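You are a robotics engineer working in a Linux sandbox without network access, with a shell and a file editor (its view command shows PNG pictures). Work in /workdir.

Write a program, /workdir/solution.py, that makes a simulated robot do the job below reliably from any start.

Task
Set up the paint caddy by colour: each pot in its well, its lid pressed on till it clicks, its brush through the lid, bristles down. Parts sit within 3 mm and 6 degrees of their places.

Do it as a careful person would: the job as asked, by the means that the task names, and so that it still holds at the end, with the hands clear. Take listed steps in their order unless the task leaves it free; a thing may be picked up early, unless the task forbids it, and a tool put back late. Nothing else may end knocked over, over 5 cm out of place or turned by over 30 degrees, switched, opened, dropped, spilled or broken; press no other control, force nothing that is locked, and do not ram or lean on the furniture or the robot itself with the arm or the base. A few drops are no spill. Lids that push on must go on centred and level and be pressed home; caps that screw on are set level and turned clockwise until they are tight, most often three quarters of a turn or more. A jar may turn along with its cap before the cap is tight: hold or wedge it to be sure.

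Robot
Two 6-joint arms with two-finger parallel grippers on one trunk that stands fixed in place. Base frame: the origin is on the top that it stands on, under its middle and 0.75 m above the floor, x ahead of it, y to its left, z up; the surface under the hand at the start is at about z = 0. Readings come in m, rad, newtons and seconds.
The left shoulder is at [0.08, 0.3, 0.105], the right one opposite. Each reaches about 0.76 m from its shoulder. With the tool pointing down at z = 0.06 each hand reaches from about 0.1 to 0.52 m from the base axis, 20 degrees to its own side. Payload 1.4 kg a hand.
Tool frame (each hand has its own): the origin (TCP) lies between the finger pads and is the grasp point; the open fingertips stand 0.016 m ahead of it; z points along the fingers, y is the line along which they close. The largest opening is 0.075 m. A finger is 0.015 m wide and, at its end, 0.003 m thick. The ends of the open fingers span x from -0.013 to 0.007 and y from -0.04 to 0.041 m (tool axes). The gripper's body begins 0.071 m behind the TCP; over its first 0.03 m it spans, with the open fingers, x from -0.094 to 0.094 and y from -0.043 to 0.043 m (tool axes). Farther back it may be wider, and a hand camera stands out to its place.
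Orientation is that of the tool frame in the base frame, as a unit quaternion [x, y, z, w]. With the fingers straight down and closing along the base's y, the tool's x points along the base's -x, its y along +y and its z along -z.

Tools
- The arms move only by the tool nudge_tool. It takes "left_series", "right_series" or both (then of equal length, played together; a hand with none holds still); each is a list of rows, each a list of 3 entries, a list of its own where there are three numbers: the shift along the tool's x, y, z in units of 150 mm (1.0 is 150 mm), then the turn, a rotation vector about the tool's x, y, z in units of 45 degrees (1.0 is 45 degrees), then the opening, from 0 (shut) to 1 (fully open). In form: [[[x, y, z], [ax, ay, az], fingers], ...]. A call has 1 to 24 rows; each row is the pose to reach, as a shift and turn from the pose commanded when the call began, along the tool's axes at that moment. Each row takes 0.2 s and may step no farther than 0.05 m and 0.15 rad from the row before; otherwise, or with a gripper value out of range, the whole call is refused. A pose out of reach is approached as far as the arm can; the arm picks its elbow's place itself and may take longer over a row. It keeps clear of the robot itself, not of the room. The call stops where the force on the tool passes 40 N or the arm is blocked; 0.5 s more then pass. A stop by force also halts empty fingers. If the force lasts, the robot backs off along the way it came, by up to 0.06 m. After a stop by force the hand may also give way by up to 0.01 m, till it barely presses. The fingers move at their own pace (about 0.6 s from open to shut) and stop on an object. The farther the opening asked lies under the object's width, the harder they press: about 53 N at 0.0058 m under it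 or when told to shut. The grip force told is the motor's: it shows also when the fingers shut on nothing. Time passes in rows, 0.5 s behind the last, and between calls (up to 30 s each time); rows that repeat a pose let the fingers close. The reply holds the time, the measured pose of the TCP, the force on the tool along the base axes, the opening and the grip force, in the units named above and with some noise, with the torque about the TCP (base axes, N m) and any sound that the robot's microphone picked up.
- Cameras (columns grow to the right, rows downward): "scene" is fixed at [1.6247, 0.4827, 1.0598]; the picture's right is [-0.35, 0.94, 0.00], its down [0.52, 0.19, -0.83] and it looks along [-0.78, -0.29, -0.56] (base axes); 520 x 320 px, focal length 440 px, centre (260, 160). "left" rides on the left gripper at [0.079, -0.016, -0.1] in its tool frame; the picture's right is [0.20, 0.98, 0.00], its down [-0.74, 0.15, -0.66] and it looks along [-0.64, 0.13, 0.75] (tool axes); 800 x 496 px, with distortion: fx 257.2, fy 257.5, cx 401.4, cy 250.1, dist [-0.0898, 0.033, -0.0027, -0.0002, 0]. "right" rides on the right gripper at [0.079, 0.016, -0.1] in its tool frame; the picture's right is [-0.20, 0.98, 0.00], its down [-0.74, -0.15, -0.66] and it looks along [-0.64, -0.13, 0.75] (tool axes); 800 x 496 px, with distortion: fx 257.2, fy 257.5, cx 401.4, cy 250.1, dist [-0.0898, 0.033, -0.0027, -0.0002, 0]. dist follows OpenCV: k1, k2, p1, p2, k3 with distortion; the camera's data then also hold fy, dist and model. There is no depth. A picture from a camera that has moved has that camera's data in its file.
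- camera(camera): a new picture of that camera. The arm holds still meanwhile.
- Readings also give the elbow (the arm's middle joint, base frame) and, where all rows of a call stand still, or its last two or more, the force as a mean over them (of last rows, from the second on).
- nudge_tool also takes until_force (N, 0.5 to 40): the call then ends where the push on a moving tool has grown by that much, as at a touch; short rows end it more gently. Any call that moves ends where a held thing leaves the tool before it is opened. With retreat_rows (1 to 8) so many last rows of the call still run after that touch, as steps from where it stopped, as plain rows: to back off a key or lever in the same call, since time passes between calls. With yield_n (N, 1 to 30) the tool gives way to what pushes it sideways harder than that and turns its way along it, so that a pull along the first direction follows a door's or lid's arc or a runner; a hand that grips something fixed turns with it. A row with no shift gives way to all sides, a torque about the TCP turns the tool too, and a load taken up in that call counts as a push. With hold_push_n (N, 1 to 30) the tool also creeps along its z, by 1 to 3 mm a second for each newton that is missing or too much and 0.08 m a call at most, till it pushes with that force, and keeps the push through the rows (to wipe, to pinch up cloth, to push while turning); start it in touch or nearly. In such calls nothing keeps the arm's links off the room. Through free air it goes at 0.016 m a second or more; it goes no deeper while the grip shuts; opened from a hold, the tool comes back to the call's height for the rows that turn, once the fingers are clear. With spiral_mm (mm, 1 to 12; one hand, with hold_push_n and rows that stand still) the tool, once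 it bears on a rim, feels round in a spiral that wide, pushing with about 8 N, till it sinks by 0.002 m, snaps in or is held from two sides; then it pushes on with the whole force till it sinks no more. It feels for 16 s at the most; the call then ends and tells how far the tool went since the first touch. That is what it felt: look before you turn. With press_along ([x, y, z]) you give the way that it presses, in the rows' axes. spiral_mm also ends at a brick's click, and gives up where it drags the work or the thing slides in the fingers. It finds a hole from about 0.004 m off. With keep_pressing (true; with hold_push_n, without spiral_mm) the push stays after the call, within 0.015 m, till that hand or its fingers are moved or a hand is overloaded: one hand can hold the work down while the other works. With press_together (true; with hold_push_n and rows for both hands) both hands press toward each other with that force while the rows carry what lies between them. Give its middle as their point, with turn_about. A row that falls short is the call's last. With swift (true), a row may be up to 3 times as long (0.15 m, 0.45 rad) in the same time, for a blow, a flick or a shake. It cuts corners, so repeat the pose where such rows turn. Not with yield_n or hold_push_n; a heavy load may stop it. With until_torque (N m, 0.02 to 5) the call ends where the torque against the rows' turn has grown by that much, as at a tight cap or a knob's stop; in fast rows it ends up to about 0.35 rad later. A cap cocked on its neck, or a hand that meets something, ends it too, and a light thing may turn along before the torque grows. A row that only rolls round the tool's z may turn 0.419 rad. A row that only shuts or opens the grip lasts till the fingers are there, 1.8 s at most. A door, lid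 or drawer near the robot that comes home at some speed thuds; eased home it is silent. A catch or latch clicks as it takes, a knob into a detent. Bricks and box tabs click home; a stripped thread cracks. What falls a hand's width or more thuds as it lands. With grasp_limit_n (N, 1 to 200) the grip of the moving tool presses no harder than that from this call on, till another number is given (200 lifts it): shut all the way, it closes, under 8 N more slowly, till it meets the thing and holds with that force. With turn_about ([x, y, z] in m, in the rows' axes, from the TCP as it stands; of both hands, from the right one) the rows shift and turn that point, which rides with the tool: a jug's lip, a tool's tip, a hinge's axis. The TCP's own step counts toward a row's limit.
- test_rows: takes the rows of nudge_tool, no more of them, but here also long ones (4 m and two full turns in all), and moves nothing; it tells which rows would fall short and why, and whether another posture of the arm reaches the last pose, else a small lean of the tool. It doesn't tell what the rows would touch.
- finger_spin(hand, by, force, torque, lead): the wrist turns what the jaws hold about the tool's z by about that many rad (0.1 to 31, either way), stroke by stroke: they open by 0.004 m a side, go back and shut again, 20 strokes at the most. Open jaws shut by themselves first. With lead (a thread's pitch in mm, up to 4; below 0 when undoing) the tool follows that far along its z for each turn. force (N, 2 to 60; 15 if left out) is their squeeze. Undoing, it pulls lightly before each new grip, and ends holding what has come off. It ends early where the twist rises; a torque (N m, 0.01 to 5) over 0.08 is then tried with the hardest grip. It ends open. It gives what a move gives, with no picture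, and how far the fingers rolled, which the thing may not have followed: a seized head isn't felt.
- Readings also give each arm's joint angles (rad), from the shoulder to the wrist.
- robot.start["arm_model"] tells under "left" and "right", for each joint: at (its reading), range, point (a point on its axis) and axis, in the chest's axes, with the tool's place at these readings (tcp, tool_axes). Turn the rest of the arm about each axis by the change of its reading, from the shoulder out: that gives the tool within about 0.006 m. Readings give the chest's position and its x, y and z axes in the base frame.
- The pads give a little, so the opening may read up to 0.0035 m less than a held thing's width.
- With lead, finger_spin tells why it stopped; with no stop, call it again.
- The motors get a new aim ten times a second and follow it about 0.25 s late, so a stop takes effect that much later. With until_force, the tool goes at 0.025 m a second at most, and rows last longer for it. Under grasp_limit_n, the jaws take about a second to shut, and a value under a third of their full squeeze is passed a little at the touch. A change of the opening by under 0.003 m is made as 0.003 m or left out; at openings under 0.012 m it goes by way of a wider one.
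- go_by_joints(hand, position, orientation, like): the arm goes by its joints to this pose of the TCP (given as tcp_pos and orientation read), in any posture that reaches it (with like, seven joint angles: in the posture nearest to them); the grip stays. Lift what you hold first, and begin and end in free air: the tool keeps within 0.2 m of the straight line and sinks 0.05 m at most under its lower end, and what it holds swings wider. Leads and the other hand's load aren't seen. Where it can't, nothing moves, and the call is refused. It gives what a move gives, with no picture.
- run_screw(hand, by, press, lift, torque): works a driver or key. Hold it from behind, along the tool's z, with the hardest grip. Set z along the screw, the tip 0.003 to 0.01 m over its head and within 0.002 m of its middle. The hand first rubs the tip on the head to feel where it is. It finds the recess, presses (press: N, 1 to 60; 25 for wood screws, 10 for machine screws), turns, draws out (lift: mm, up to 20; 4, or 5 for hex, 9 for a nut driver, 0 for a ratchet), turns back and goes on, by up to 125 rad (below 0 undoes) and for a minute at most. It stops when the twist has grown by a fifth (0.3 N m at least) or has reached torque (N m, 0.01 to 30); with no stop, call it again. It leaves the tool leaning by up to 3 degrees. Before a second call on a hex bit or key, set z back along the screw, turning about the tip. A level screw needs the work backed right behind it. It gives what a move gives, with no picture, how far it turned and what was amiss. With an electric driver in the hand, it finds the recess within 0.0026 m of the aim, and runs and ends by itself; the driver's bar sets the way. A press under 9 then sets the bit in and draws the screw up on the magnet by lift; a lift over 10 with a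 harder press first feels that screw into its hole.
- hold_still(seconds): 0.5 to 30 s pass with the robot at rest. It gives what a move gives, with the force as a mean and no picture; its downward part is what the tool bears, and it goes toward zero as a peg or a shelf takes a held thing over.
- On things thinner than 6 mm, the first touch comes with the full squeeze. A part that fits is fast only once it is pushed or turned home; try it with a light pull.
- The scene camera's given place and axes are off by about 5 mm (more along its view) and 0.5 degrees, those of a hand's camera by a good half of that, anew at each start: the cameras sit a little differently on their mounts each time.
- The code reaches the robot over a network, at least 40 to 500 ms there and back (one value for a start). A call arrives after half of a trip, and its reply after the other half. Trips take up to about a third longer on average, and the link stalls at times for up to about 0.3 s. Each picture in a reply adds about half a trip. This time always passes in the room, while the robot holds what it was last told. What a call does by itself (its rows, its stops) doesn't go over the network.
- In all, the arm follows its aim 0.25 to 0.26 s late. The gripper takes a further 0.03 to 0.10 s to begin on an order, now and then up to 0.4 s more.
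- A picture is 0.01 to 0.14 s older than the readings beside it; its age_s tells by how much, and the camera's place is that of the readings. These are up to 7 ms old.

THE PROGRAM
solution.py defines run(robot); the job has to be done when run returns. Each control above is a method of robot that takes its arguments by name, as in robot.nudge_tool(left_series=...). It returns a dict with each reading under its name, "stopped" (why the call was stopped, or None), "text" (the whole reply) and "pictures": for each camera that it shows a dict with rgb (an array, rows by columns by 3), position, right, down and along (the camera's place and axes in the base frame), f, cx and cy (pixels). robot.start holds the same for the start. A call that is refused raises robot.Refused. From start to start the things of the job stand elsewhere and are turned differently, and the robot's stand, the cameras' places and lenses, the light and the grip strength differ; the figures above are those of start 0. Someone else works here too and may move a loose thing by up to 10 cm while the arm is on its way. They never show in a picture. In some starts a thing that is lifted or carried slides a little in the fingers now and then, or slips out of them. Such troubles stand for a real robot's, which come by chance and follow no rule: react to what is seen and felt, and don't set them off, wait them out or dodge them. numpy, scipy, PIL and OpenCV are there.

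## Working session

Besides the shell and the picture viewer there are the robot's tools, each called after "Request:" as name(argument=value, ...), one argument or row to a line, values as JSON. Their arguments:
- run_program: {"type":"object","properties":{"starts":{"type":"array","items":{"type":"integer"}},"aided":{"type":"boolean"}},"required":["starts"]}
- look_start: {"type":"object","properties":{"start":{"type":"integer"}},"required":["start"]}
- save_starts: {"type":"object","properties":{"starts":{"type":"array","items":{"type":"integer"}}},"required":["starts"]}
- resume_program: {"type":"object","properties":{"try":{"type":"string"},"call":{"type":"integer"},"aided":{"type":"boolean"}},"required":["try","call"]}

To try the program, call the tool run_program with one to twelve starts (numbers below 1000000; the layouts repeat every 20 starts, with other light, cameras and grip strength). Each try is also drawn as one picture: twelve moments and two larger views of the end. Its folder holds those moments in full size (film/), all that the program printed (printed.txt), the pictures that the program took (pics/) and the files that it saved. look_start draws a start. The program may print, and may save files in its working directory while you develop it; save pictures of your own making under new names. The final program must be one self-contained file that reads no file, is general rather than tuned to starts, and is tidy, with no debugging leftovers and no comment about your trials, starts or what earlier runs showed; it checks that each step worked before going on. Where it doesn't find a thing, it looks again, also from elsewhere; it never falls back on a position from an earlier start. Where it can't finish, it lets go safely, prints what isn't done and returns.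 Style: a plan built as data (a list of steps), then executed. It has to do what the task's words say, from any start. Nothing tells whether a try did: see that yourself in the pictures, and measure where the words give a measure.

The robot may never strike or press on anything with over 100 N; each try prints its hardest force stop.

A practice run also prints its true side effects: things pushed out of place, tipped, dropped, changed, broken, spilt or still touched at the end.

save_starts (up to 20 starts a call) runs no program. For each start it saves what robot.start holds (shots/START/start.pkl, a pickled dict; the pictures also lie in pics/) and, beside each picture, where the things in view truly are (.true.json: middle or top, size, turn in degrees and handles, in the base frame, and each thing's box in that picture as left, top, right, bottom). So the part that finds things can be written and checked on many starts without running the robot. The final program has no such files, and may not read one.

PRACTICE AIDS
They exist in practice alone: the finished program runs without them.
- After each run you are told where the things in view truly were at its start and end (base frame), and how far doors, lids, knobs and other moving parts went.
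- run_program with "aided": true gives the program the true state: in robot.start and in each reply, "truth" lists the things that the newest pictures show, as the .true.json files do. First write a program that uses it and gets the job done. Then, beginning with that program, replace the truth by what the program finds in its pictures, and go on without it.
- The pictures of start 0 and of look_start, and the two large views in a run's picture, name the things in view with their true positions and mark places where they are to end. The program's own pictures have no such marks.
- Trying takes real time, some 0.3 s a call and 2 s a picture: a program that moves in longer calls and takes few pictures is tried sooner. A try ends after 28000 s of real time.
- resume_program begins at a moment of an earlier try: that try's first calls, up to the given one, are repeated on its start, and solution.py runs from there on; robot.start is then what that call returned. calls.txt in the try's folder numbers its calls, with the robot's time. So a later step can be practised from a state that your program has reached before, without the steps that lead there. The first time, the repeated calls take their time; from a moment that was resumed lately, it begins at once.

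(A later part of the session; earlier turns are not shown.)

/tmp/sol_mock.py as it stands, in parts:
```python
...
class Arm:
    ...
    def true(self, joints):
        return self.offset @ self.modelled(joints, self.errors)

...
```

```bash
cd /workdir && cat src/d_job.py
```

```text
# ---------------------------------------------------------------- the job

class Job:
    YAWS = np.radians(np.arange(-180, 180, 7.5))
    TILTS = np.radians(np.arange(5, 46, 5))

    def __init__(self, robot):
        self.robot, self.table = robot, Table()
        self.arms = [Arm(robot, name) for name in ("left", "right")]
        self.surveyed, self.mat, self.working, self.lookouts = False, None, None, {}
        for arm in self.arms:
            joints = arm.postures(range(-60, 101, 16), np.arange(0.14, 0.5, 0.05), [0.21], (-40, 0, 40), (-6, 14, 29))
            self.lookouts[arm] = joints[arm.clearance(joints, FULL_OPENING, Solids([POLE]), 0.17) > 0.015]

    # Getting about and looking.

    def go(self, arm, joints):
        floor = MAT + size("pot" if self.surveyed else "brush")[1]
        arm.offset = np.eye(4)
        route = arm.route(joints, self.table.solids(arm.held), floor - 0.005)
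        dbg("go", arm.name, len(route), mm(arm.true(route)[:, :3, 3]).round().tolist())
        arm.follow(route)

    def park(self, arm):
        self.go(arm, arm.postures([-25], [0.27], [0.21], [0], [22])[0])

    def travel(self, arm, joints):
        """Go there, with the other arm out of the way."""
        if self.working not in (None, arm):
            self.park(self.working)
        self.working = arm
        self.go(arm, joints)

    def travel_to(self, arm, tool):
        arm.offset = np.eye(4)
        joints, reachable = arm.solve(tool, margin=0.03)
        if not reachable:
            raise Trouble(f"the {arm.name} arm can't reach")
        self.travel(arm, joints)

    def look(self, arm):
        """Take a picture, and correct the arm's idea of its pose by it."""
        view = arm.picture()
        view.cover_fingers(arm.mount, arm.opening + 0.002 * bool(arm.held))
        if arm.held:
            self.table.measure_load(arm, view)
        self.table.anchor(arm, view)
        dbg(later(view))
        return view

    def lookout(self, arms, points, used=(), weights=1.0):
        """The arm and the posture that show the most of the points, unlike the postures used so far."""
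        choices = []
        for arm in arms:
            joints = self.lookouts[arm]
            near = distance(arm.true(joints)[:, None, :3, 3], points)
            worth = (arm.sees(joints, points) * (1 - near) * weights).sum(1)
            for old in used:
                worth *= np.minimum(distance(joints, old) / 1.2, 1)
            choices.append((worth.max(), arm, joints[worth.argmax()]))
        return max(choices, key=lambda choice: choice[0])[1:]

    def sweep(self, arms, around, spread, count):
        """So many arms and postures from which the table is seen, first around a place and then ever farther."""
        points, used = spots(0.03, MAT).reshape(-1, 3), []
        weights = np.exp(-distance(points[:, :2], around[:2]) / spread) * (self.table.solids().distance(points) > 0)
        for _ in range(count):
            arm, joints = self.lookout(arms, points, used, weights)
            weights[arm.sees(joints, points)] *= 0.1
            used.append(joints)
            yield arm, joints

    def survey(self):
        """Look the table over, calibrate both arms on the caddy, and find the parts."""
        table, shots = self.table, []

        def shoot(arm, joints):
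            self.travel(arm, joints)
            view = arm.picture()
            shots.append((arm, arm.joints, view))
            return shots[-1]

        def sight(arm, joints, view, trusting):
            view.eye = arm.true(joints) @ arm.mount
            view.cover_fingers(arm.mount, FULL_OPENING)
            guess = table.caddy if trusting else table.spot_caddy(view)
            if guess is not None and table.sight(arm, joints, view, guess):
                table.caddy = guess if table.caddy is None else table.caddy
                table.calibrate([a for a in self.arms if a.sightings])

        for arm in self.arms:
            arm.take_up()
            heading = np.arctan2(-arm.here[1, 0], -arm.here[0, 0])
            arm.glide(pose((*arm.here[:2, 3], 0.21), pointing(heading, np.radians(26))))
        for arm in self.arms:
            tour = [joints for _, joints in self.sweep([arm], arm.points[0] + (0.22, -0.08 * arm.side, 0), 0.15, 4)]
            own = [shoot(arm, joints) for joints in sorted(tour, key=lambda joints: joints[0] * arm.side)]
            arm.mount = finger_mount([shot[2] for shot in own], arm.mount, FULL_OPENING)
            dbg("mount", mm(arm.mount[:3, 3]))
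            for shot in own:
                sight(*shot, trusting=False)
        for arm in self.arms[::-1]:
            used = [shot[1] for shot in shots if shot[0] is arm]
            for count in range(7):
                if count >= 2 and len(arm.sightings) >= 3:
                    break
                wells = carry(pose((0.35, 0, CADDY_TOP)) if table.caddy is None else table.caddy, WELLS)
                used.append(self.lookout([arm], wells, used)[1])
                sight(*shoot(arm, used[-1]), trusting=bool(arm.sightings))
        if not all(arm.sightings for arm in self.arms):
            raise Trouble("the caddy wasn't found")
        for arm, joints, view in shots:
            if not any(joints is sighting[0] for sighting in arm.sightings):
                sight(arm, joints, view, trusting=True)
        for arm, joints, view in shots:
            view.eye = arm.true(joints) @ arm.mount
        dbg("caddy", desc(table.caddy), table.layout, [mm(a.errors) for a in self.arms])
        for thing in table.parts.values():
            frame = table.search([shot[2] for shot in shots], thing, table.caddy[:3, 3], np.inf)
            if frame is not None:
                table.record(thing, frame)
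        dbg([keep(shot[2]) for shot in shots])
        for thing in table.parts.values():
            self.find(thing)
        self.surveyed = True
        feet = [t.frame[:2, 3] for t in table.parts.values() if t.frame is not None and lean(t.frame) < 6]
        corners = carry(table.caddy, np.array([(x, y, 0) for x in (-1, 1) for y in (-1, 1)]) * CADDY_HALF)
        self.mat = cv2.convexHull(np.float32(feet + list(corners[:, :2])))

    def find(self, thing):
        """Look for a part whose place isn't known, from ever new places; gives whether it is known now."""
        kin = [t.last_seen for t in self.table.parts.values() if t.kind == thing.kind and t.last_seen is not None]
        around = np.mean(kin or [self.table.caddy[:3, 3]], axis=0) if thing.last_seen is None else thing.last_seen
        for arm, joints in self.sweep(self.arms, around, 0.2 if thing.last_seen is None else 0.06, 8):
            if thing.frame is not None:
                break
            dbg("find", thing)
            self.travel(arm, joints)
            self.table.track(self.look(arm), around)
        return thing.frame is not None

    # Choosing how.

    def rate(self, arm, thing, frames, grips, lift):
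        """The costs of gripping the part at these frames in these ways."""
        force = PRESS[3] * (thing.kind == "lid" and frames[..., 2, 3].max() > CADDY_TOP)
        return arm.rate(frames @ grips, lift, GRIP_OPENING[thing.kind], self.table.solids(thing), force)

    def rate_grips(self, arm, thing, frame, lift):
        """The least cost for each tilt of gripping the part at this frame, and the yaw that gives it."""
        costs = self.rate(arm, thing, frame, grip_on(thing.kind, self.YAWS[None], self.TILTS[:, None]), lift)
        return costs.min(1) + ((np.degrees(self.TILTS) - BEST_TILT[thing.kind]) / 18) ** 2, self.YAWS[costs.argmin(1)]

    def choose(self, thing):
        """The arm and grip for the part's next move, and where to; by way of the mat if no arm can do it all."""
        seat = self.table.seat(thing)
        if thing.kind != "pot":
            seat[:2] = self.table.beneath(thing)[-1].frame[:2, 3]
        picks = {arm: self.rate_grips(arm, thing, thing.frame, LIFT) for arm in self.arms}
        puts = {arm: self.rate_grips(arm, thing, pose(seat), hover(thing, seat))[0] for arm in self.arms}
        choices = []

        def offer(arm, foot, costs, extra):
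            total = picks[arm][0] + costs + extra
            k = total.argmin()
            choices.append((total[k], arm, grip_on(thing.kind, picks[arm][1][k], self.TILTS[k]), foot, k))

        for arm in self.arms:
            offer(arm, seat, puts[arm], 1.5 * (arm is not self.working))
        if min(choice[0] for choice in choices) > 22 and thing.kind != "brush":
            for first, second in itertools.product(self.arms, repeat=2):
                if np.isfinite(picks[first][0].min() + puts[second].min()):
                    for foot in self.free_spots(thing, first, second):
                        there = {arm: self.rate_grips(arm, thing, pose(foot), LIFT)[0] for arm in {first, second}}
                        offer(first, foot, there[first], (there[second] + puts[second]).min())
        cost, arm, grip, foot, k = min(choices, key=lambda choice: choice[0])
        dbg("choose", thing, desc(thing.frame), arm.name, "cost %.1f" % cost, "tilt", np.degrees(self.TILTS[k]).round(), "yaw", np.degrees(picks[arm][1][k]).round(), "relay" if foot is not seat else "", mm(foot))
        return (arm, grip, foot) if np.isfinite(cost) else None

    def free_spots(self, thing, *arms):
        """A few free places on the mat, the nearest to the arms first."""
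        feet = spots(0.015, MAT).reshape(-1, 3)
        feet = feet[[cv2.pointPolygonTest(self.mat, (x, y), True) > 0 for x, y, _ in feet.tolist()]]
        feet = feet[self.table.solids().distance(feet + 0.01 * UP) > thing.radius + 0.016]
        reach = np.max([np.abs(distance(feet, arm.points[0]) - 0.33) for arm in arms], axis=0)
        chosen = []
        for foot in feet[reach.argsort()]:
            if len(chosen) < 10 and all(distance(foot, other) > 0.035 for other in chosen):
                chosen.append(foot)
        return chosen

    # Handling.

    def lower(self, arm, goal, point, entry, tolerance, stride):
        """Lower the tool onto a goal pose, keeping a point of the hand on its plumb line.

        From entry above the goal on, it may meet something; gives how far above the goal it ends.
        """
        def off():
            return carry(arm.here, point[None])[0] - carry(goal, point[None])[0]

        def sink(height):
            arm.creep(raised(arm.here, height - off()[2]), point, -off()[:2])
            dbg("   sink %.1f" % mm(height), mm(off()), mm(step_to(arm.here, goal)[:3]), arm.force)

        if off()[2] > entry + 0.032:
            arm.glide(raised(goal, entry + 0.024))
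            dbg("   glide", mm(off()), mm(step_to(arm.here, goal)[:3]), arm.force)
        free = arm.force[2]
        for _ in range(8):
            gap, askew = off()[2] - entry, np.linalg.norm(step_to(goal, arm.here)[:3])
            if arm.force[2] > free + 2 * TOUCH or askew > 0.07:
                return off()[2]
            if gap < 0.002 or (gap < 0.008 and np.linalg.norm(off()[:2]) < tolerance):
                break
            if gap > 0.012 and askew > 0.01:
                arm.creep(raised(goal, entry + gap - 0.006))
                dbg("   turn", mm(off()), mm(step_to(arm.here, goal)[:3]), arm.force)
            else:
                sink(entry + max(0.55 * gap, 0.0015))
        free = arm.force[2]
        for _ in range(int(entry / stride) + 6):
            if off()[2] < 0.0012 or arm.force[2] > free + TOUCH:
                break
            sink(max(off()[2] - stride, 0))
        return off()[2]

    def pick(self, arm, thing, grip):
        entry = thing.height - GRIP_HEIGHT[thing.kind] + 0.009
        planned, arm.grip = thing.frame @ grip, GRIP_OPENING[thing.kind]
        self.travel_to(arm, raised(planned, entry + 0.028))
        if thing not in self.table.track(self.look(arm), thing.middle):
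            thing.frame = None
            raise Trouble("it isn't where it was")
        tool = thing.frame @ grip
        change = step_to(tool, planned)
        dbg("pick", thing, desc(thing.frame), "change", mm(change), "hand off", mm(step_to(arm.here, tool)))
        room = arm.clearance(arm.solve(tool[None])[0], arm.grip, self.table.solids(thing), 0.0)[0]
        if np.linalg.norm(change[3:]) > 0.015 or np.linalg.norm(change[:3]) > 0.15 or room < 0.002:
            raise Trouble("things have moved")
        if self.lower(arm, tool, PINCH, entry, 0.002, 0.012) > 0.004:
            raise Trouble("the fingers met something")
        in_hand = inverse(arm.here) @ thing.frame
        arm.set_grip(0.0)
        axis = unit(in_hand[:3, 2] * (1, 0, 1))
        held_at = carry(in_hand, UP[None] * GRIP_HEIGHT[thing.kind])[0] * (1, 0, 1)
        arm.in_hand = standing(held_at - axis * GRIP_HEIGHT[thing.kind], axis)
        arm.held, thing.carried = thing, True
        self.check_grip(arm)
        arm.glide(raised(arm.here, LIFT))
        self.check_grip(arm)

    def check_grip(self, arm):
        if not arm.holding():
            raise Trouble("it isn't in the fingers")

    def line_up(self, arm, foot, aside):
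        """Bring the held part upright above a place, and measure it there; gives the frame that it is to have."""
        thing = arm.held
        lift = hover(thing, foot)
        for _ in range(3):
            frames = pose(foot + aside, turn(np.outer(self.YAWS, UP)))
            costs = self.rate(arm, thing, frames, inverse(arm.in_hand), lift)
            if np.isinf(costs.min()):
                raise Trouble("it can't be put there as it is held")
            frame, before = frames[costs.argmin()], arm.in_hand
            self.travel_to(arm, raised(frame, lift) @ inverse(before))
            self.check_grip(arm)
            view = self.look(arm)
            if aside.any() and foot[2] > SEAT["pot"] and self.table.lacks(view, self.table.beneath(thing)[-1]):
                raise Trouble("what it goes on isn't in its place")
            change = step_to(arm.in_hand, before)
            if arm.in_hand is not before and np.linalg.norm(change[:3]) < 0.1 and np.linalg.norm(change[3:]) < 0.012:
                break
        dbg("hover", thing, desc(pose(-foot) @ arm.here @ arm.in_hand), truth(thing, self.table))
        return frame

    def insert(self, arm, foot):
        """Lower the held part into a place, trying again beside it where it meets an edge."""
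        thing, clicks = arm.held, arm.clicks
        for aside in ASIDE:
            tool = self.line_up(arm, foot, aside) @ inverse(arm.in_hand)
            left = self.lower(arm, tool, arm.in_hand[:3, 3], mouth(thing, foot) - foot[2], 0.0006, STRIDE[thing.kind])
            dbg("left %.1f" % mm(left), thing, "BLOCKED" * int(left >= JAMMED[thing.kind]))
            self.check_grip(arm)
            if left < JAMMED[thing.kind] and (thing.kind != "lid" or foot[2] <= MAT or self.press_on(arm, clicks)):
                return
            self.lift_out(arm)
        raise Trouble("it doesn't go in")

    def lift_out(self, arm):
        """Raise the held part straight up, clear of whatever it was to go into."""
        arm.glide(raised(arm.here, max(HOVER[arm.held.kind] - (arm.here @ arm.in_hand)[2, 3], 0.002)))

    def press_on(self, arm, clicks):
        """Press the held lid ever harder, till the arm has heard more than so many clicks; gives whether it has."""
        top = carry(arm.in_hand, UP[None] * arm.held.height)[0]
        with suppress(Trouble):
            for force in PRESS:
                if arm.clicks > clicks:
                    break
                arm.press(top, force)
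                dbg("press", force, desc(pose(-self.table.seat(arm.held)) @ arm.here @ arm.in_hand), arm.force, arm.clicks)
            arm.press(top, 2)
        arm.held.clicked = arm.clicks > clicks
        return arm.held.clicked

    def let_go(self, arm):
        thing, arm.held = arm.held, None
        self.table.record(thing, arm.here @ arm.in_hand)
        thing.carried = False
        arm.set_grip(GRIP_OPENING[thing.kind])
        arm.glide(raised(arm.here, thing.height - GRIP_HEIGHT[thing.kind] + 0.04))

    def put(self, arm, foot):
        """Put the held part into a place, and see that it is there."""
        thing = arm.held
        self.insert(arm, foot)
        self.let_go(arm)
        seen = self.table.recheck(self.look(arm), thing, thing.frame)
        dbg("placed", thing, seen, "home", self.table.home(thing), truth(thing, self.table))
        if not seen:
            thing.frame = None

    def set_down(self, arm):
        """Put a part that can't go home on the mat, or else let it go where it meets something."""
        thing = arm.held
        sleeve = self.table.sleeves.get(thing.colour) if thing.kind == "brush" else None
        for foot in [sleeve.frame[:3, 3]] if sleeve else self.free_spots(thing, arm)[:4]:
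            with suppress(Trouble, self.robot.Refused):
                if arm.held and arm.holding():
                    self.lift_out(arm)
                    self.put(arm, foot)
        if arm.held and arm.holding():
            drop = (arm.here @ arm.in_hand)[2, 3] - MAT
            with suppress(Trouble, self.robot.Refused):
                self.lower(arm, raised(arm.here, -drop), arm.in_hand[:3, 3], drop, 0.002, 0.008)
            self.let_go(arm)

    def recover(self, arm):
        """After trouble, get the hand empty, open and clear."""
        arm.shunned = np.vstack([arm.shunned, arm.joints])
        with suppress(Trouble, self.robot.Refused):
            if arm.held and arm.holding():
                self.set_down(arm)
        with suppress(Trouble, self.robot.Refused):
            if arm.held:
                thing, arm.held = arm.held, None
                self.table.record(thing, arm.here @ arm.in_hand)
                thing.frame, thing.carried = None, False
                arm.set_grip(GRIP_OPENING[thing.kind])
            arm.glide(raised(arm.here, np.clip(0.2 - arm.here[2, 3], 0.01, 0.05)))

    # The steps.

    def set_up(self, thing):
        """Bring a part home."""
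        for _ in range(5):
            if self.table.home(thing) or not all(map(self.table.home, self.table.beneath(thing))):
                return
            try:
                if not self.find(thing):
                    return
                if not self.table.home(thing):
                    move = self.choose(thing)
                    if move is None:
                        return
                    arm, grip, foot = move
                    self.pick(arm, thing, grip)
                    self.put(arm, foot)
                    dbg(checkpoint(self))
            except (Trouble, self.robot.Refused) as trouble:
                print(f"{thing}: {trouble}")
                dbg("TROUBLE", checkpoint(self))
                self.recover(self.working)

    def inspect(self):
        """Look the caddy over, and forget the place of whatever is no longer in it."""
        arm, joints = self.lookout([self.working], carry(self.table.caddy, WELLS))
        self.travel(arm, joints)
        view = self.look(arm)
        for colour in COLOURS:
            stack = [t for t in (self.table.parts[kind, colour] for kind in KINDS) if self.table.home(t)]
            for thing in stack[1:] or stack:
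                self.table.lacks(view, thing)

    def plan(self):
        """All pots, then the lids, then the brushes; of each kind the far row first."""
        def order(thing):
            x, y, _ = self.table.seat(thing) - self.table.caddy[:3, 3]
            return KINDS.index(thing.kind), x < 0, y

        parts = sorted(self.table.parts.values(), key=order)
        if ONLY: parts = [p for p in parts if p.colour in ONLY]  # dbg
        return [(self.set_up, thing) for thing in parts] + [(self.inspect,)]

    def undone(self):
        if ONLY: return [str(t) for t in self.table.parts.values() if t.colour in ONLY and not self.table.home(t)]  # dbg
        return [str(thing) for thing in self.table.parts.values() if not self.table.home(thing)]


def mouth(thing, foot):
    """The height from which on a part may meet something on its way down to a place."""
    if foot[2] > MAT:
        return MOUTH[thing.kind]
    return SLEEVE_TOP if thing.kind == "brush" else MAT + 0.008


def hover(thing, foot):
    """How far above its place a part is brought before it is lowered."""
    return HOVER[thing.kind] - foot[2]


ONLY = None  # dbg


def run(robot):
    job = Job(robot)
    try:
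        job.survey()
        plan = job.plan()
        for _ in range(3):
            if job.undone():
                for action, *arguments in plan:
                    action(*arguments)
    except (Trouble, robot.Refused) as trouble:
        print(f"Stopped: {trouble}.")
    with suppress(Trouble, robot.Refused):
        job.park(job.working)
    print(f"Not done: {', '.join(job.undone())}." if job.undone() else "The caddy is set up.")
```

```bash
cd /workdir && cat dev/build.py dev/shim.py dev/sum.sh
```

```text
import sys,re
src=''.join(open('/workdir/src/'+f).read() for f in ['a_base.py','b_vision.py','c_arm.py','c2_table.py','d_job.py'])
if 'final' in sys.argv:
    src=''.join(l for l in src.splitlines(True) if not l.rstrip().endswith('# dbg') and not l.lstrip().startswith('dbg('))
else:
    src+=open('/workdir/dev/shim.py').read()
    for a in sys.argv[1:]:
        if a.endswith('.pkl'):
            import base64,zlib
            src+='\nRESUME=%r\n'%base64.b64encode(zlib.compress(open(a,'rb').read())).decode()
        elif a.endswith('.py'): src+='\n'+open(a).read()
        elif '=' in a: src+='\n'+a+'\n'
open('/workdir/solution.py','w').write(src)


# ---- dev shim
import pickle as _pickle, time as _time, traceback as _tb
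np.set_printoptions(precision=1, suppress=True, linewidth=200)
_LOG = []
LIMIT = 1400
_STATE = {'t': 0, 'n': 0, 'pics': 0}
def dbg(*a):
    if len(a) == 1 and (a[0] is None or isinstance(a[0], list)): return
    print(f"[{_STATE['n']} p{_STATE['pics']} {_STATE['t']:.0f}s]", *a)
def mm(x): return np.asarray(x) * 1000
def desc(T): return f"{mm(T[:3,3])} ax{np.degrees(T[:2,2])}"
class _Logged:
    def __init__(self, robot):
        self._r = robot; self.start = robot.start; self.Refused = robot.Refused
    def __getattr__(self, name):
        def call(**kw):
            if _STATE['t'] > LIMIT: raise SystemError('dev time limit')
            r = getattr(self._r, name)(**kw)
            _STATE['n'] += 1; _STATE['t'] = r.get('time') or _STATE['t']
            if name == 'camera': _STATE['pics'] += 1; _STATE['truth'] = r.get('truth')
            slim = dict(r); slim['pictures'] = {c: {k: v for k, v in p.items() if k != 'rgb'} for c, p in r.get('pictures', {}).items()}
            _LOG.append((name, kw, slim))
            extra = [l for l in r['text'].splitlines() if not any(l.startswith(p) for p in ('time', 'left_', 'right_', 'chest', 'taken', 'left joints', 'right joints', 'truth'))]
            if extra or r['stopped']: dbg('REPLY', name, r['stopped'], extra)
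            return r
        return call
_run = run
def run(robot):
    t = _time.time(); c = _time.process_time()
    try:
        _run(_Logged(robot))
    except Exception:
        _tb.print_exc(); print(_tb.format_exc())
    finally:
        for v in _KEPT: keep(v)
        if getattr(robot, 'replay', False) is not True:
            _pickle.dump((robot.start, _LOG), open('log.pkl', 'wb'))
        print('real', round(_time.time() - t), 'cpu', round(_time.process_time() - c))
Fit.__repr__ = lambda f: f"<{f.matched} s{f.support:.2f} c{f.coverage:.2f}>"

_KEPT = []
KEEP_DIR = '.'
def draw(view, scale=1):
    im = cv2.resize(np.clip(view.image, 0, 255).astype(np.uint8)[..., ::-1], None, fx=scale, fy=scale, interpolation=cv2.INTER_CUBIC).copy()
    for here, m, t in getattr(view, 'drawn', []):
        for p, a, b in zip(here, m, t):
            cv2.circle(im, tuple(np.rint((p + .5) * scale - .5).astype(int).tolist()), 0 if scale < 2 else 1, (255, 255, 255) if a else (255, 0, 255) if b else (255, 255, 0), -1)
    return im
def keep(view):
    if KEEP_DIR != '.': cv2.imwrite(f"{KEEP_DIR}/p{view.number:03d}.png", draw(view, 2)[:700])
_vinit = View.__init__
def _vi(self, *a):
    _vinit(self, *a); self.number = _STATE['pics']
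View.__init__ = _vi

import sys as _sys, types as _types, base64 as _b64, zlib as _zlib
_mod = _types.ModuleType('sol'); _sys.modules['sol'] = _mod
for _c in (Job, Arm, Table, Thing, View, Solids):
    _c.__module__ = 'sol'; setattr(_mod, _c.__name__, _c)
def _gs(self):
    return {k: v for k, v in self.__dict__.items() if k != 'robot'}
Job.__getstate__ = Arm.__getstate__ = _gs
def checkpoint(job, **extra):
    extra.pop('view', None)
    if KEEP_DIR == '.': _pickle.dump((job, extra, dict(_STATE)), open(f"ck_{_STATE['n']:04d}.pkl", 'wb'))
    print('CHECKPOINT', _STATE['n'])
def restore(robot):
    job, extra, state = _pickle.loads(_zlib.decompress(_b64.b64decode(RESUME)))
    _STATE.update(state)
    job.robot = robot
    for a in job.arms: a.robot = robot
    return job, extra
def later(view):
    if KEEP_DIR != '.': _KEPT.append(view)
def truth(thing, table=None):
    c = [t for t in _STATE.get('truth') or [] if thing.kind in t['name']]
    if not c or thing.frame is None: return ''
    t = min(c, key=lambda t: distance(np.array(t['centre']), thing.middle))
    return f"TRUE mid {mm(t['centre'])} tilt {t['tilt']} mine-true {mm(thing.middle - t['centre'])}"
#!/bin/bash
# sum.sh RUN: the notable lines
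for d in /workdir/runs/$1*; do echo "== $d"; grep -v "   sink\|gap \|sight \|search \| go \|glide\|   turn\|CHECK\|load \|press \|check \|inspect \|hover \|choose .*\]$\| pick \|heard: snap\|mount\| spot \|left [-0-9.]* [a-z]* [a-z]* $\|True home True" $d/printed.txt | cut -c1-${2:-150}; grep relay $d/printed.txt | cut -c1-150; done
```

```bash
cd /workdir && awk -F'[][ ]' '$2>=150 && $2<=200' runs/012_start18/printed.txt | cut -c1-200 | grep -v "search\|sight" | head -80; ls runs/012_start18 | head -30
```

```text
[150 p27 256s] gap 48.4
[151 p27 258s] gap 48.4
[151 p27 258s] go right 3 [[354.0, -63.0, 117.0], [276.0, 46.0, 157.0], [201.0, 121.0, 150.0]]
[152 p27 262s] gap 48.4
[153 p28 262s] load orange pot <62 s0.98 c0.70> swell 0.03 slip [-2.3  7.3  1.4 -0.9 -0.3  1. ]
[153 p28 262s] hover orange pot [ 0.8 -2.3 90.6] ax[0.  0.3] TRUE mid [216. 122. 136.] tilt 0 mine-true [-12.8   2.7  -0.6]
[154 p28 264s]    glide [-0.4 -0.7 45.9] [-3.5  2.8 10.1] [ 0.1 -2.  -1. ]
[155 p28 265s]    turn [ 0.8 -0.4 40.5] [-0.6  0.3 -5.1] [ 0.8 -0.2  0.9]
[156 p28 266s]    sink 31.3 [-0.1  0.4 32.7] [ 2.4 -0.6 -3.7] [-0.7  0.6  0.5]
[157 p28 267s]    sink 27.0 [-0.  -0.2 26.8] [ 3.6 -2.2 -4. ] [0.6 1.9 0.9]
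[158 p28 268s]    sink 20.8 [ 0.3  1.1 23.5] [12.5 -3.3 -4. ] [-0.4  0.1  0.5]
[159 p28 268s]    sink 17.5 [-0.4  0.1 16.6] [ 9.8 -3.  -4.1] [0.5 0.3 0.5]
[160 p28 269s]    sink 10.6 [-0.5 -0.4 11.9] [ 9.  -5.4 -5.9] [ 0.7 -1.2  0.1]
[161 p28 270s]    sink 5.9 [ 0.  -0.2  6.9] [ 7.9 -3.8 -5.7] [ 0.2 -0.5  0.2]
[162 p28 271s]    sink 0.9 [0.  0.  1.2] [ 7.9 -3.8 -5.7] [-0.3  1.   1.3]
[163 p28 272s]    sink 0.0 [-0.2  0.  -0.4] [ 6.3 -2.6 -3.9] [0.3 0.3 1.7]
[163 p28 272s] left -0.4 orange pot 
[163 p28 272s] gap 48.4
[166 p29 275s] check orange pot [ 0.7 -0.4 -0. ] ax[0. 0.] <30 s0.75 c0.78>
[166 p29 275s] placed orange pot True home True TRUE mid [217. 125.  45.] tilt 0 mine-true [-14.    0.7  -0. ]
CHECKPOINT 166
[166 p29 275s] choose yellow pot [ 118.1 -153.4   11.9] ax[-15.2  -1.5] right cost 12.5 tilt 35.0 yaw 150.0  [202.1 214.1  17. ]
[166 p29 275s] go right 2 [[201.0, 120.0, 108.0], [110.0, -158.0, 113.0]]
[168 p30 281s] pick yellow pot [ 119.5 -156.6    6.1] ax[-12.1  -1.8] change [-38.6  50.4 184.    4.4  -2.6  -5.3] hand off [  41.9  -65.  -191.9   -4.4    6.2   63.5]
CHECKPOINT 168
[168 p30 281s] TROUBLE None
[169 p30 284s] choose yellow pot [ 119.5 -156.6    6.1] ax[-12.1  -1.8] right cost 12.3 tilt 35.0 yaw 128.0  [202.1 214.1  17. ]
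[169 p30 284s] go right 2 [[112.0, -154.0, 162.0], [114.0, -163.0, 107.0]]
[171 p31 287s] pick yellow pot [ 119.2 -156.7    5.7] ax[-12.9  -1.5] change [-22.9 -17.1  74.2  -0.6   0.6  -0.3] hand off [ 13.8   6.9 -71.8  -0.3  -0.3  58.6]
CHECKPOINT 171
[171 p31 287s] TROUBLE None
[172 p31 289s] choose yellow pot [ 119.2 -156.7    5.7] ax[-12.9  -1.5] right cost 12.2 tilt 35.0 yaw 150.0  [202.1 214.1  17. ]
[172 p31 289s] go right 2 [[115.0, -161.0, 157.0], [114.0, -160.0, 107.0]]
[174 p32 293s] pick yellow pot [ 118.6 -156.9    6.1] ax[-11.3  -1.6] change [-17.7  25.4  89.2   0.9   0.1   0.5] hand off [  36.8  -33.9 -103.4   -0.     4.2   60.2]
[175 p32 295s]    glide [-0.7  2.6 52.5] [ 8.1 -6.6 -4. ] [-0.7  0.6 -0.2]
[176 p32 296s]    turn [ 1.8  1.5 48.6] [ 5.9 -3.6 -1.4] [-1.   0.2  0.4]
[177 p32 296s]    sink 39.3 [-2.1 -1.8 38.7] [-8.5  5.4 12.5] [ 0.4 -0.6 -0.4]
[178 p32 297s]    sink 33.9 [ 0.4  0.4 34.3] [ 3.9 -2.1  7.5] [-0.8  1.2  0.2]
[179 p32 298s]    sink 22.3 [-0.8  0.7 21.8] [ 4.4 -2.6 11.4] [ 1.  -0.2  0.3]
[180 p32 300s]    sink 9.8 [-0.1  0.3 11.1] [ 2.2 -2.   9.8] [0.4 0.1 0.5]
[181 p32 300s]    sink 0.0 [ 0.3 -0.4 -0. ] [-3.9  3.6  5.1] [0.  0.7 1.1]
[182 p32 302s] gap 49.0
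[183 p32 304s] gap 49.0
[183 p32 304s] go right 2 [[116.0, -160.0, 123.0], [200.0, 208.0, 150.0]]
[185 p32 311s] gap 49.0
[186 p33 311s] load yellow pot <64 s0.98 c0.72> swell -0.06 slip [-4.2 46.4  3.3 -2.1 -0.2  1.9]
[186 p33 311s] hover yellow pot [-1.3 -5.9 90.9] ax[1.  3.3] TRUE mid [214. 207. 137.] tilt 4 mine-true [-12.5   4.   -2.1]
[187 p33 313s]    glide [-0.4 -2.1 36.9] [-24.2   5.1   8.3] [1.4 4.2 0.7]
[188 p33 314s]    turn [ 0.3 -0.9 29.8] [-3.   2.9 -3.2] [0.6 1.7 0.5]
[189 p33 314s]    sink 25.4 [ 0.4  0.8 27.8] [ 3.2  2.  -3.3] [-0.3  0.5  0.5]
[190 p33 315s]    sink 24.3 [-0.2  0.5 24.7] [ 3.1  2.  -3.2] [0.9 2.  1. ]
[191 p33 316s]    sink 18.7 [-0.6 -0.1 18.9] [ 3.1  1.9 -3.2] [0.2 1.9 0.6]
[192 p33 317s]    sink 12.9 [-0.5  0.7 14.9] [ 7.4  0.4 -4.9] [0.7 1.8 0.4]
[193 p33 318s]    sink 8.9 [-0.1 -0.1 10.2] [10.1  0.1 -4.8] [0.1 1.5 0.3]
[194 p33 319s]    sink 4.2 [-0.2 -0.2  4.9] [10.1  0.1 -4.8] [-0.8 -1.9 -0.6]
[195 p33 320s]    sink 0.0 [1.6 1.4 4.9] [21.2 -1.8 -8.1] [-0.2  3.3  0.3]
[196 p33 321s]    sink 0.0 [-0.1  0.4  0.2] [16.3 -0.7 -4.8] [-0.3 -1.6  0.3]
[196 p33 321s] left 0.2 yellow pot 
[196 p33 321s] gap 49.0
[199 p34 323s] check yellow pot [-0.  -0.3 -0.4] ax[-0. -0.] <38 s0.86 c0.88>
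[199 p34 323s] placed yellow pot True home True TRUE mid [216. 213.  45.] tilt 0 mine-true [-14.    0.8  -0.4]
CHECKPOINT 199
[199 p34 323s] choose green lid [174.4 331.2   9.3] ax[0. 0.] left cost 9.6 tilt 15.0 yaw 53.0  [289.6  38.9  60.7]
[199 p34 323s] go right 3 [[201.0, 207.0, 111.0], [422.0, -97.0, 296.0], [303.0, -414.0, 210.0]]
calls.txt
ck_0063.pkl
ck_0088.pkl
ck_0114.pkl
ck_0140.pkl
ck_0166.pkl
ck_0168.pkl
ck_0171.pkl
ck_0199.pkl
ck_0229.pkl
ck_0258.pkl
ck_0286.pkl
ck_0313.pkl
ck_0345.pkl
ck_0379.pkl
ck_0408.pkl
ck_0437.pkl
ck_0466.pkl
ck_0496.pkl
ck_0526.pkl
ck_0555.pkl
ck_0584.pkl
film
film.png
log.pkl
pics
printed.txt
solution.py
```

```bash
cd /workdir && for s in 5 9 13 18; do echo == $s; grep -h "placed\|BLOCKED" runs/012_start$s/printed.txt | cut -c1-150; done
```

```text
== 5
[59 p15 128s] placed yellow pot True home True TRUE mid [ 433. -265.   45.] tilt 0 mine-true [ 2.1  1.9 -0.6]
[86 p18 166s] placed orange pot True home True TRUE mid [ 433. -177.   45.] tilt 0 mine-true [ 2.7  2.  -0. ]
[110 p21 196s] placed red pot True home True TRUE mid [434. -88.  45.] tilt 0 mine-true [3.5 1.5 0.3]
[137 p24 232s] placed purple pot True home True TRUE mid [ 346. -263.   45.] tilt 0 mine-true [2.7 1.3 0.3]
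[163 p27 263s] placed blue pot True home True TRUE mid [ 347. -176.   45.] tilt 0 mine-true [ 1.1  2.  -0.1]
[189 p30 295s] placed green pot True home True TRUE mid [346. -88.  45.] tilt 0 mine-true [2.7 2.1 0.1]
[222 p35 340s] placed yellow lid True home True TRUE mid [ 433. -265.   69.] tilt 0 mine-true [ 2.5  1.9 -0. ]
[249 p38 375s] placed orange lid True home True TRUE mid [ 434. -175.   69.] tilt 0 mine-true [ 2.6  0.8 -0. ]
[276 p41 413s] placed red lid True home True TRUE mid [435. -87.  69.] tilt 0 mine-true [2.2 1.1 0. ]
[304 p44 450s] placed purple lid True home True TRUE mid [ 434. -263.   69.] tilt 0 mine-true [-85.6   1.7   0.1]
[337 p49 493s] placed blue lid True home True TRUE mid [ 434. -175.   69.] tilt 0 mine-true [-85.3   0.5   0.1]
[367 p52 532s] placed green lid True home True TRUE mid [346. -86.  69.] tilt 0 mine-true [2.7 1.3 0.1]
[395 p55 563s] placed yellow brush True home True TRUE mid [ 434. -265.   96.] tilt 0 mine-true [ 1.4  2.  -0.1]
[424 p58 595s] placed orange brush True home False TRUE mid [ 432. -175.   96.] tilt 3 mine-true [ 2.2  1.5 -0.1]
[452 p61 622s] placed orange brush True home False TRUE mid [ 432. -174.   96.] tilt 3 mine-true [ 1.8  1.2 -0.2]
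[481 p64 649s] placed orange brush True home True TRUE mid [ 436. -174.   96.] tilt 0 mine-true [ 0.3  0.2 -0. ]
[509 p67 679s] placed red brush True home False TRUE mid [432. -88.  96.] tilt 5 mine-true [ 1.7  1.4 -0.2]
[539 p70 707s] placed red brush True home True TRUE mid [436. -86.  96.] tilt 1 mine-true [ 0.3 -0.5 -0.1]
[568 p73 737s] placed purple brush True home True TRUE mid [ 348. -263.   96.] tilt 0 mine-true [0.4 1.2 0. ]
[596 p76 765s] placed blue brush True home True TRUE mid [ 348. -176.   96.] tilt 0 mine-true [ 0.7  1.5 -0. ]
[617 p78 791s] left 49.0 green brush BLOCKED
[634 p80 806s] placed green brush True home True TRUE mid [348. -86.  96.] tilt 0 mine-true [ 0.9  0.3 -0. ]
== 9
[59 p15 124s] placed yellow pot True home True TRUE mid [ 433. -162.   45.] tilt 0 mine-true [ 3.4  1.9 -0.3]
[88 p18 172s] placed orange pot True home True TRUE mid [434. -76.  45.] tilt 0 mine-true [2.8 3.2 0. ]
[115 p21 208s] placed red pot True home True TRUE mid [433.  14.  45.] tilt 0 mine-true [ 3.3  2.5 -0.3]
[140 p24 242s] placed purple pot True home True TRUE mid [ 345. -163.   45.] tilt 0 mine-true [ 3.1  2.6 -0.2]
[165 p27 275s] placed blue pot True home True TRUE mid [345. -74.  45.] tilt 0 mine-true [ 3.2  1.7 -0. ]
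[189 p30 303s] placed green pot True home True TRUE mid [345.  13.  45.] tilt 0 mine-true [ 3.8  2.7 -0.4]
[218 p33 345s] placed yellow lid True home True TRUE mid [ 434. -162.   69.] tilt 0 mine-true [ 2.9  2.6 -0.1]
[245 p36 383s] placed orange lid True home True TRUE mid [435. -75.  69.] tilt 0 mine-true [ 2.6  2.8 -0. ]
[275 p39 423s] placed red lid True home True TRUE mid [435.  14.  69.] tilt 0 mine-true [2.6 2.5 0.1]
[301 p42 460s] placed purple lid True home True TRUE mid [ 434. -162.   69.] tilt 0 mine-true [-85.3   2.1  -0.1]
[332 p45 512s] placed blue lid True home True TRUE mid [435. -74.  69.] tilt 0 mine-true [-87.    1.8  -0.1]
[350 p47 539s] left 11.9 green lid BLOCKED
[371 p49 562s] placed green lid True home True TRUE mid [347.  15.  69.] tilt 0 mine-true [2.2 1.8 0.2]
[398 p52 594s] placed yellow brush True home True TRUE mid [ 434. -164.   96.] tilt 0 mine-true [ 3.1  2.9 -0.1]
[425 p55 626s] placed orange brush True home True TRUE mid [435. -72.  96.] tilt 0 mine-true [ 1.9 -0.2 -0.1]
[451 p58 657s] placed red brush True home True TRUE mid [433.  13.  96.] tilt 0 mine-true [ 3.9  1.1 -0.1]
[479 p61 688s] placed purple brush True home True TRUE mid [ 347. -163.   96.] tilt 0 mine-true [ 2.1  2.4 -0. ]
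[506 p64 719s] placed blue brush True home True TRUE mid [347. -74.  96.] tilt 0 mine-true [ 2.1  1.7 -0. ]
[528 p66 745s] left 52.3 green brush BLOCKED
[550 p68 765s] placed green brush True home False TRUE mid [345.  11.  96.] tilt 4 mine-true [ 2.9  2.4 -0.2]
[568 p70 786s] left 55.8 green brush BLOCKED
[586 p72 802s] placed green brush True home True TRUE mid [348.  15.  96.] tilt 0 mine-true [ 1.4  1.  -0. ]
== 13
[67 p19 155s] placed yellow pot True home False TRUE mid [299.  61.  37.] tilt 0 mine-true [ 0.4 -1.2  0.1]
[94 p22 194s] placed yellow pot True home True TRUE mid [ 433. -214.   45.] tilt 0 mine-true [-0.1 -0.2 -0.4]
[121 p25 228s] placed orange pot True home True TRUE mid [ 432. -127.   45.] tilt 0 mine-true [ 1.   0.2 -0.1]
[145 p28 259s] placed red pot True home True TRUE mid [433. -39.  45.] tilt 0 mine-true [0.6 0.  0.2]
[170 p31 292s] placed purple pot True home True TRUE mid [ 346. -214.   45.] tilt 0 mine-true [ 0.7 -0.7  0.3]
[196 p34 327s] placed blue pot True home True TRUE mid [ 345. -125.   45.] tilt 0 mine-true [ 0.6 -1.5  0.2]
[221 p37 356s] placed green pot True home True TRUE mid [345. -37.  45.] tilt 0 mine-true [ 0.6 -0.5 -0.3]
[255 p42 400s] placed yellow lid True home True TRUE mid [ 432. -213.   69.] tilt 0 mine-true [ 0.8 -0.8 -0.2]
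[282 p45 435s] placed orange lid True home True TRUE mid [ 433. -126.   69.] tilt 0 mine-true [ 0.3 -0.7 -0.1]
[312 p48 474s] placed red lid True home True TRUE mid [434. -37.  69.] tilt 0 mine-true [-0.1 -0.8  0.1]
[340 p51 511s] placed purple lid True home True TRUE mid [ 432. -213.   69.] tilt 0 mine-true [-85.7  -1.3   0. ]
[370 p54 547s] placed blue lid True home True TRUE mid [ 433. -126.   69.] tilt 0 mine-true [-87.3   0.   -0. ]
[399 p57 585s] placed green lid True home True TRUE mid [345. -36.  69.] tilt 0 mine-true [ 0.1 -1.2  0. ]
[427 p60 615s] placed yellow brush True home True TRUE mid [ 433. -212.   96.] tilt 0 mine-true [ 0.3 -0.9 -0.1]
[456 p63 646s] placed orange brush True home True TRUE mid [ 433. -125.   96.] tilt 0 mine-true [-0.1 -0.4 -0. ]
[484 p66 675s] placed red brush True home True TRUE mid [434. -36.  96.] tilt 0 mine-true [-0.9 -1.6 -0. ]
[512 p69 704s] placed purple brush True home True TRUE mid [ 346. -215.   96.] tilt 0 mine-true [-0.3 -0.8 -0. ]
[542 p72 734s] placed blue brush True home False TRUE mid [ 344. -123.   96.] tilt 3 mine-true [-0.3 -1.9 -0.1]
[571 p75 759s] placed blue brush True home True TRUE mid [ 347. -126.   96.] tilt 0 mine-true [-0.9 -1.4 -0. ]
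[601 p78 791s] placed green brush True home True TRUE mid [345. -35.  96.] tilt 0 mine-true [-0.5 -2.  -0. ]
== 18
[63 p17 139s] placed green pot True home True TRUE mid [303.  37.  45.] tilt 0 mine-true [-13.4   1.9  -0.3]
[88 p20 171s] placed blue pot True home True TRUE mid [305. 126.  45.] tilt 0 mine-true [-13.8   0.9   0.3]
[114 p23 207s] placed purple pot True home True TRUE mid [304. 214.  45.] tilt 0 mine-true [-14.7   0.9  -0.3]
[140 p26 242s] placed red pot True home True TRUE mid [215.  36.  45.] tilt 0 mine-true [-12.6   1.9   0.1]
[166 p29 275s] placed orange pot True home True TRUE mid [217. 125.  45.] tilt 0 mine-true [-14.    0.7  -0. ]
[199 p34 323s] placed yellow pot True home True TRUE mid [216. 213.  45.] tilt 0 mine-true [-14.    0.8  -0.4]
[229 p37 372s] placed green lid True home True TRUE mid [304.  36.  69.] tilt 0 mine-true [-13.    1.7   0.1]
[258 p40 417s] placed blue lid True home True TRUE mid [304.  36.  69.] tilt 0 mine-true [-12.7  90.3   0.1]
[286 p43 453s] placed purple lid True home True TRUE mid [277. 330.  17.] tilt 0 mine-true [  13.1 -115.8   52. ]
[313 p46 489s] placed red lid True home True TRUE mid [216.  36.  69.] tilt 0 mine-true [-12.7   1.3   0.3]
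[345 p49 534s] placed orange lid True home True TRUE mid [217. 124.  69.] tilt 0 mine-true [-13.9   1.4   0.2]
[379 p54 576s] placed yellow lid True home True TRUE mid [217. 213.  69.] tilt 0 mine-true [-14.6   1.1   0.2]
[408 p57 609s] placed green brush True home True TRUE mid [305.  35.  96.] tilt 0 mine-true [-13.9   3.3  -0. ]
[437 p60 641s] placed blue brush True home True TRUE mid [306. 125.  96.] tilt 0 mine-true [-14.7   2.4  -0.1]
[466 p63 675s] placed purple brush True home True TRUE mid [303. 213.  96.] tilt 0 mine-true [-13.3   1.   -0. ]
[496 p66 710s] placed red brush True home True TRUE mid [216.  36.  96.] tilt 0 mine-true [-13.1   2.1  -0. ]
[526 p69 744s] placed orange brush True home False TRUE mid [215. 125.  96.] tilt 3 mine-true [-14.2   1.7  -0.1]
[555 p72 773s] placed orange brush True home True TRUE mid [218. 124.  96.] tilt 1 mine-true [-15.1   2.6  -0. ]
[584 p75 805s] placed yellow brush True home True TRUE mid [217. 213.  96.] tilt 0 mine-true [-14.7   1.7  -0.1]
```

```bash
cd /workdir && python3 - <<'E'
import json,glob
f=sorted(glob.glob('shots/0/**/*scene*.true.json',recursive=True))[0]
d=json.load(open(f))
for t in (d if isinstance(d,list) else d.get('things',d))[:30]: print(t)
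E
grep -h "isn't in the\|isn't where\|thud\|left the\|REPLY" runs/0{09,10,11,12}*/printed.txt | grep -v "heard: snap" | cut -c1-220 | head -30; grep -l "isn't in the\|left the" runs/*/printed.txt
```

```text
{'name': 'non-spill pot', 'centre': [0.386, 0.325, 0.037], 'size': [0.05, 0.05, 0.056], 'yaw': -76.0, 'tilt': 0, 'foot_top_z': [0.009, 0.065], 'box': [332, 198, 348, 219]}
{'name': 'stubby brush', 'centre': [0.25, -0.1, 0.084], 'size': [0.011, 0.011, 0.15], 'yaw': 0.0, 'tilt': 0, 'foot_top_z': [0.009, 0.159], 'box': [243, 139, 246, 159]}
{'name': 'non-spill pot', 'centre': [0.199, 0.204, 0.037], 'size': [0.05, 0.05, 0.056], 'yaw': -172.0, 'tilt': 0, 'foot_top_z': [0.009, 0.065], 'box': [313, 164, 323, 179]}
{'name': 'stubby brush', 'centre': [0.25, 0.05, 0.084], 'size': [0.011, 0.011, 0.15], 'yaw': 0.0, 'tilt': 0, 'foot_top_z': [0.009, 0.159], 'box': [278, 146, 281, 166]}
{'name': 'non-spill pot', 'centre': [0.483, 0.292, 0.037], 'size': [0.05, 0.05, 0.056], 'yaw': -147.0, 'tilt': 0, 'foot_top_z': [0.009, 0.065], 'box': [316, 212, 332, 234]}
{'name': 'stubby brush', 'centre': [0.25, -0.05, 0.084], 'size': [0.011, 0.011, 0.15], 'yaw': 0.0, 'tilt': 0, 'foot_top_z': [0.009, 0.159], 'box': [254, 141, 257, 161]}
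{'name': 'non-spill pot', 'centre': [0.357, 0.168, 0.037], 'size': [0.05, 0.05, 0.056], 'yaw': 119.0, 'tilt': 0, 'foot_top_z': [0.009, 0.065], 'box': [293, 184, 307, 204]}
{'name': 'stubby brush', 'centre': [0.25, -0.15, 0.084], 'size': [0.011, 0.011, 0.15], 'yaw': 0.0, 'tilt': 0, 'foot_top_z': [0.009, 0.159], 'box': [231, 136, 234, 156]}
{'name': 'non-spill pot', 'centre': [0.481, 0.172, 0.037], 'size': [0.05, 0.05, 0.056], 'yaw': 15.0, 'tilt': 0, 'foot_top_z': [0.009, 0.065], 'box': [284, 204, 299, 225]}
{'name': 'stubby brush', 'centre': [0.25, 0.1, 0.084], 'size': [0.011, 0.011, 0.15], 'yaw': 0.0, 'tilt': 0, 'foot_top_z': [0.009, 0.159], 'box': [290, 148, 294, 169]}
{'name': 'non-spill pot', 'centre': [0.309, 0.364, 0.037], 'size': [0.05, 0.05, 0.056], 'yaw': 2.0, 'tilt': 0, 'foot_top_z': [0.009, 0.065], 'box': [347, 188, 363, 208]}
{'name': 'stubby brush', 'centre': [0.25, 0.0, 0.084], 'size': [0.011, 0.011, 0.15], 'yaw': 0.0, 'tilt': 0, 'foot_top_z': [0.009, 0.159], 'box': [266, 143, 269, 164]}
{'name': 'funnel lid', 'centre': [0.373, -0.23, 0.017], 'size': [0.057, 0.057, 0.016], 'yaw': 0.0, 'tilt': 0, 'foot_top_z': [0.009, 0.026], 'box': [195, 172, 210, 184]}
{'name': 'funnel lid', 'centre': [0.466, -0.361, 0.017], 'size': [0.057, 0.057, 0.016], 'yaw': 45.0, 'tilt': 0, 'foot_top_z': [0.009, 0.026], 'box': [154, 178, 170, 190]}
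{'name': 'funnel lid', 'centre': [0.208, -0.299, 0.017], 'size': [0.057, 0.057, 0.016], 'yaw': 116.0, 'tilt': 0, 'foot_top_z': [0.009, 0.026], 'box': [199, 149, 213, 159]}
{'name': 'funnel lid', 'centre': [0.461, -0.23, 0.017], 'size': [0.057, 0.057, 0.016], 'yaw': 0.0, 'tilt': 0, 'foot_top_z': [0.009, 0.026], 'box': [185, 185, 200, 197]}
yellow lid: it isn't where it was
yellow brush: it isn't where it was
orange brush: it isn't where it was
[238 p38 373s] REPLY nudge_tool stopped in row 6 (right hand): the held thing left the tool; the commanded pose is now the measured one ['stopped in row 6 (right hand): the held thing left the tool; the commanded pose is
orange lid: the right arm was stopped: stopped in row 6 (right hand): the held thing left the tool; the commanded pose is now the measured one
[360 p50 537s] REPLY nudge_tool None ["left hand out of reach, approached as far as the arm can: row 4 (row 4: the arm would meet the robot's body; short by 0.004 m and 0.017 rad)"]
[1268 p171 1682s] REPLY nudge_tool stopped in row 6 (left hand): the held thing left the tool; the commanded pose is now the measured one ['stopped in row 6 (left hand): the held thing left the tool; the commanded pose i
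yellow lid: the left arm was stopped: stopped in row 6 (left hand): the held thing left the tool; the commanded pose is now the measured one
[1380 p187 1819s] REPLY nudge_tool None ["left hand out of reach, approached as far as the arm can: row 1 (row 1: the arm would meet the robot's body; short by 0.005 m and 0.017 rad)"]
[2039 p289 2670s] REPLY nudge_tool None ["left hand out of reach, approached as far as the arm can: row 2 (row 2: the arm would meet the robot's body; short by 0.004 m and 0.07 rad)"]
[2042 p289 2673s] REPLY nudge_tool None ["left hand out of reach, approached as far as the arm can: row 1 (row 1: the arm would meet the robot's body; short by 0.011 m and 0.017 rad)"]
[2043 p289 2673s] REPLY nudge_tool None ["left hand out of reach, approached as far as the arm can: row 1 (row 1: the arm would meet the robot's body; short by 0.013 m and 0.0 rad)"]
runs/010_start11/printed.txt
runs/010_start18/printed.txt
```

```bash
cd /workdir && cat > /tmp/c.py <<'E'
import pickle,glob,numpy as np
for d in sorted(glob.glob('runs/0*')):
    try: st,log=pickle.load(open(d+'/log.pkl','rb'))
    except Exception as e: continue
    c=[]
    for n,kw,r in log:
        for t in r.get('truth') or []:
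            if 'caddy' in t['name'] and 'pot' not in t['name'] and 'lid' not in t['name'] and 'brush' not in t['name']: c.append((t['name'],tuple(t['centre']),t.get('turn')))
    print(d,set(c))
E
python3 /tmp/c.py | cut -c1-400
```

```text
Traceback (most recent call last):
  File "/tmp/c.py", line 6, in <module>
    for n,kw,r in log:
        ^^^^^^
ValueError: not enough values to unpack (expected 3, got 2)
```

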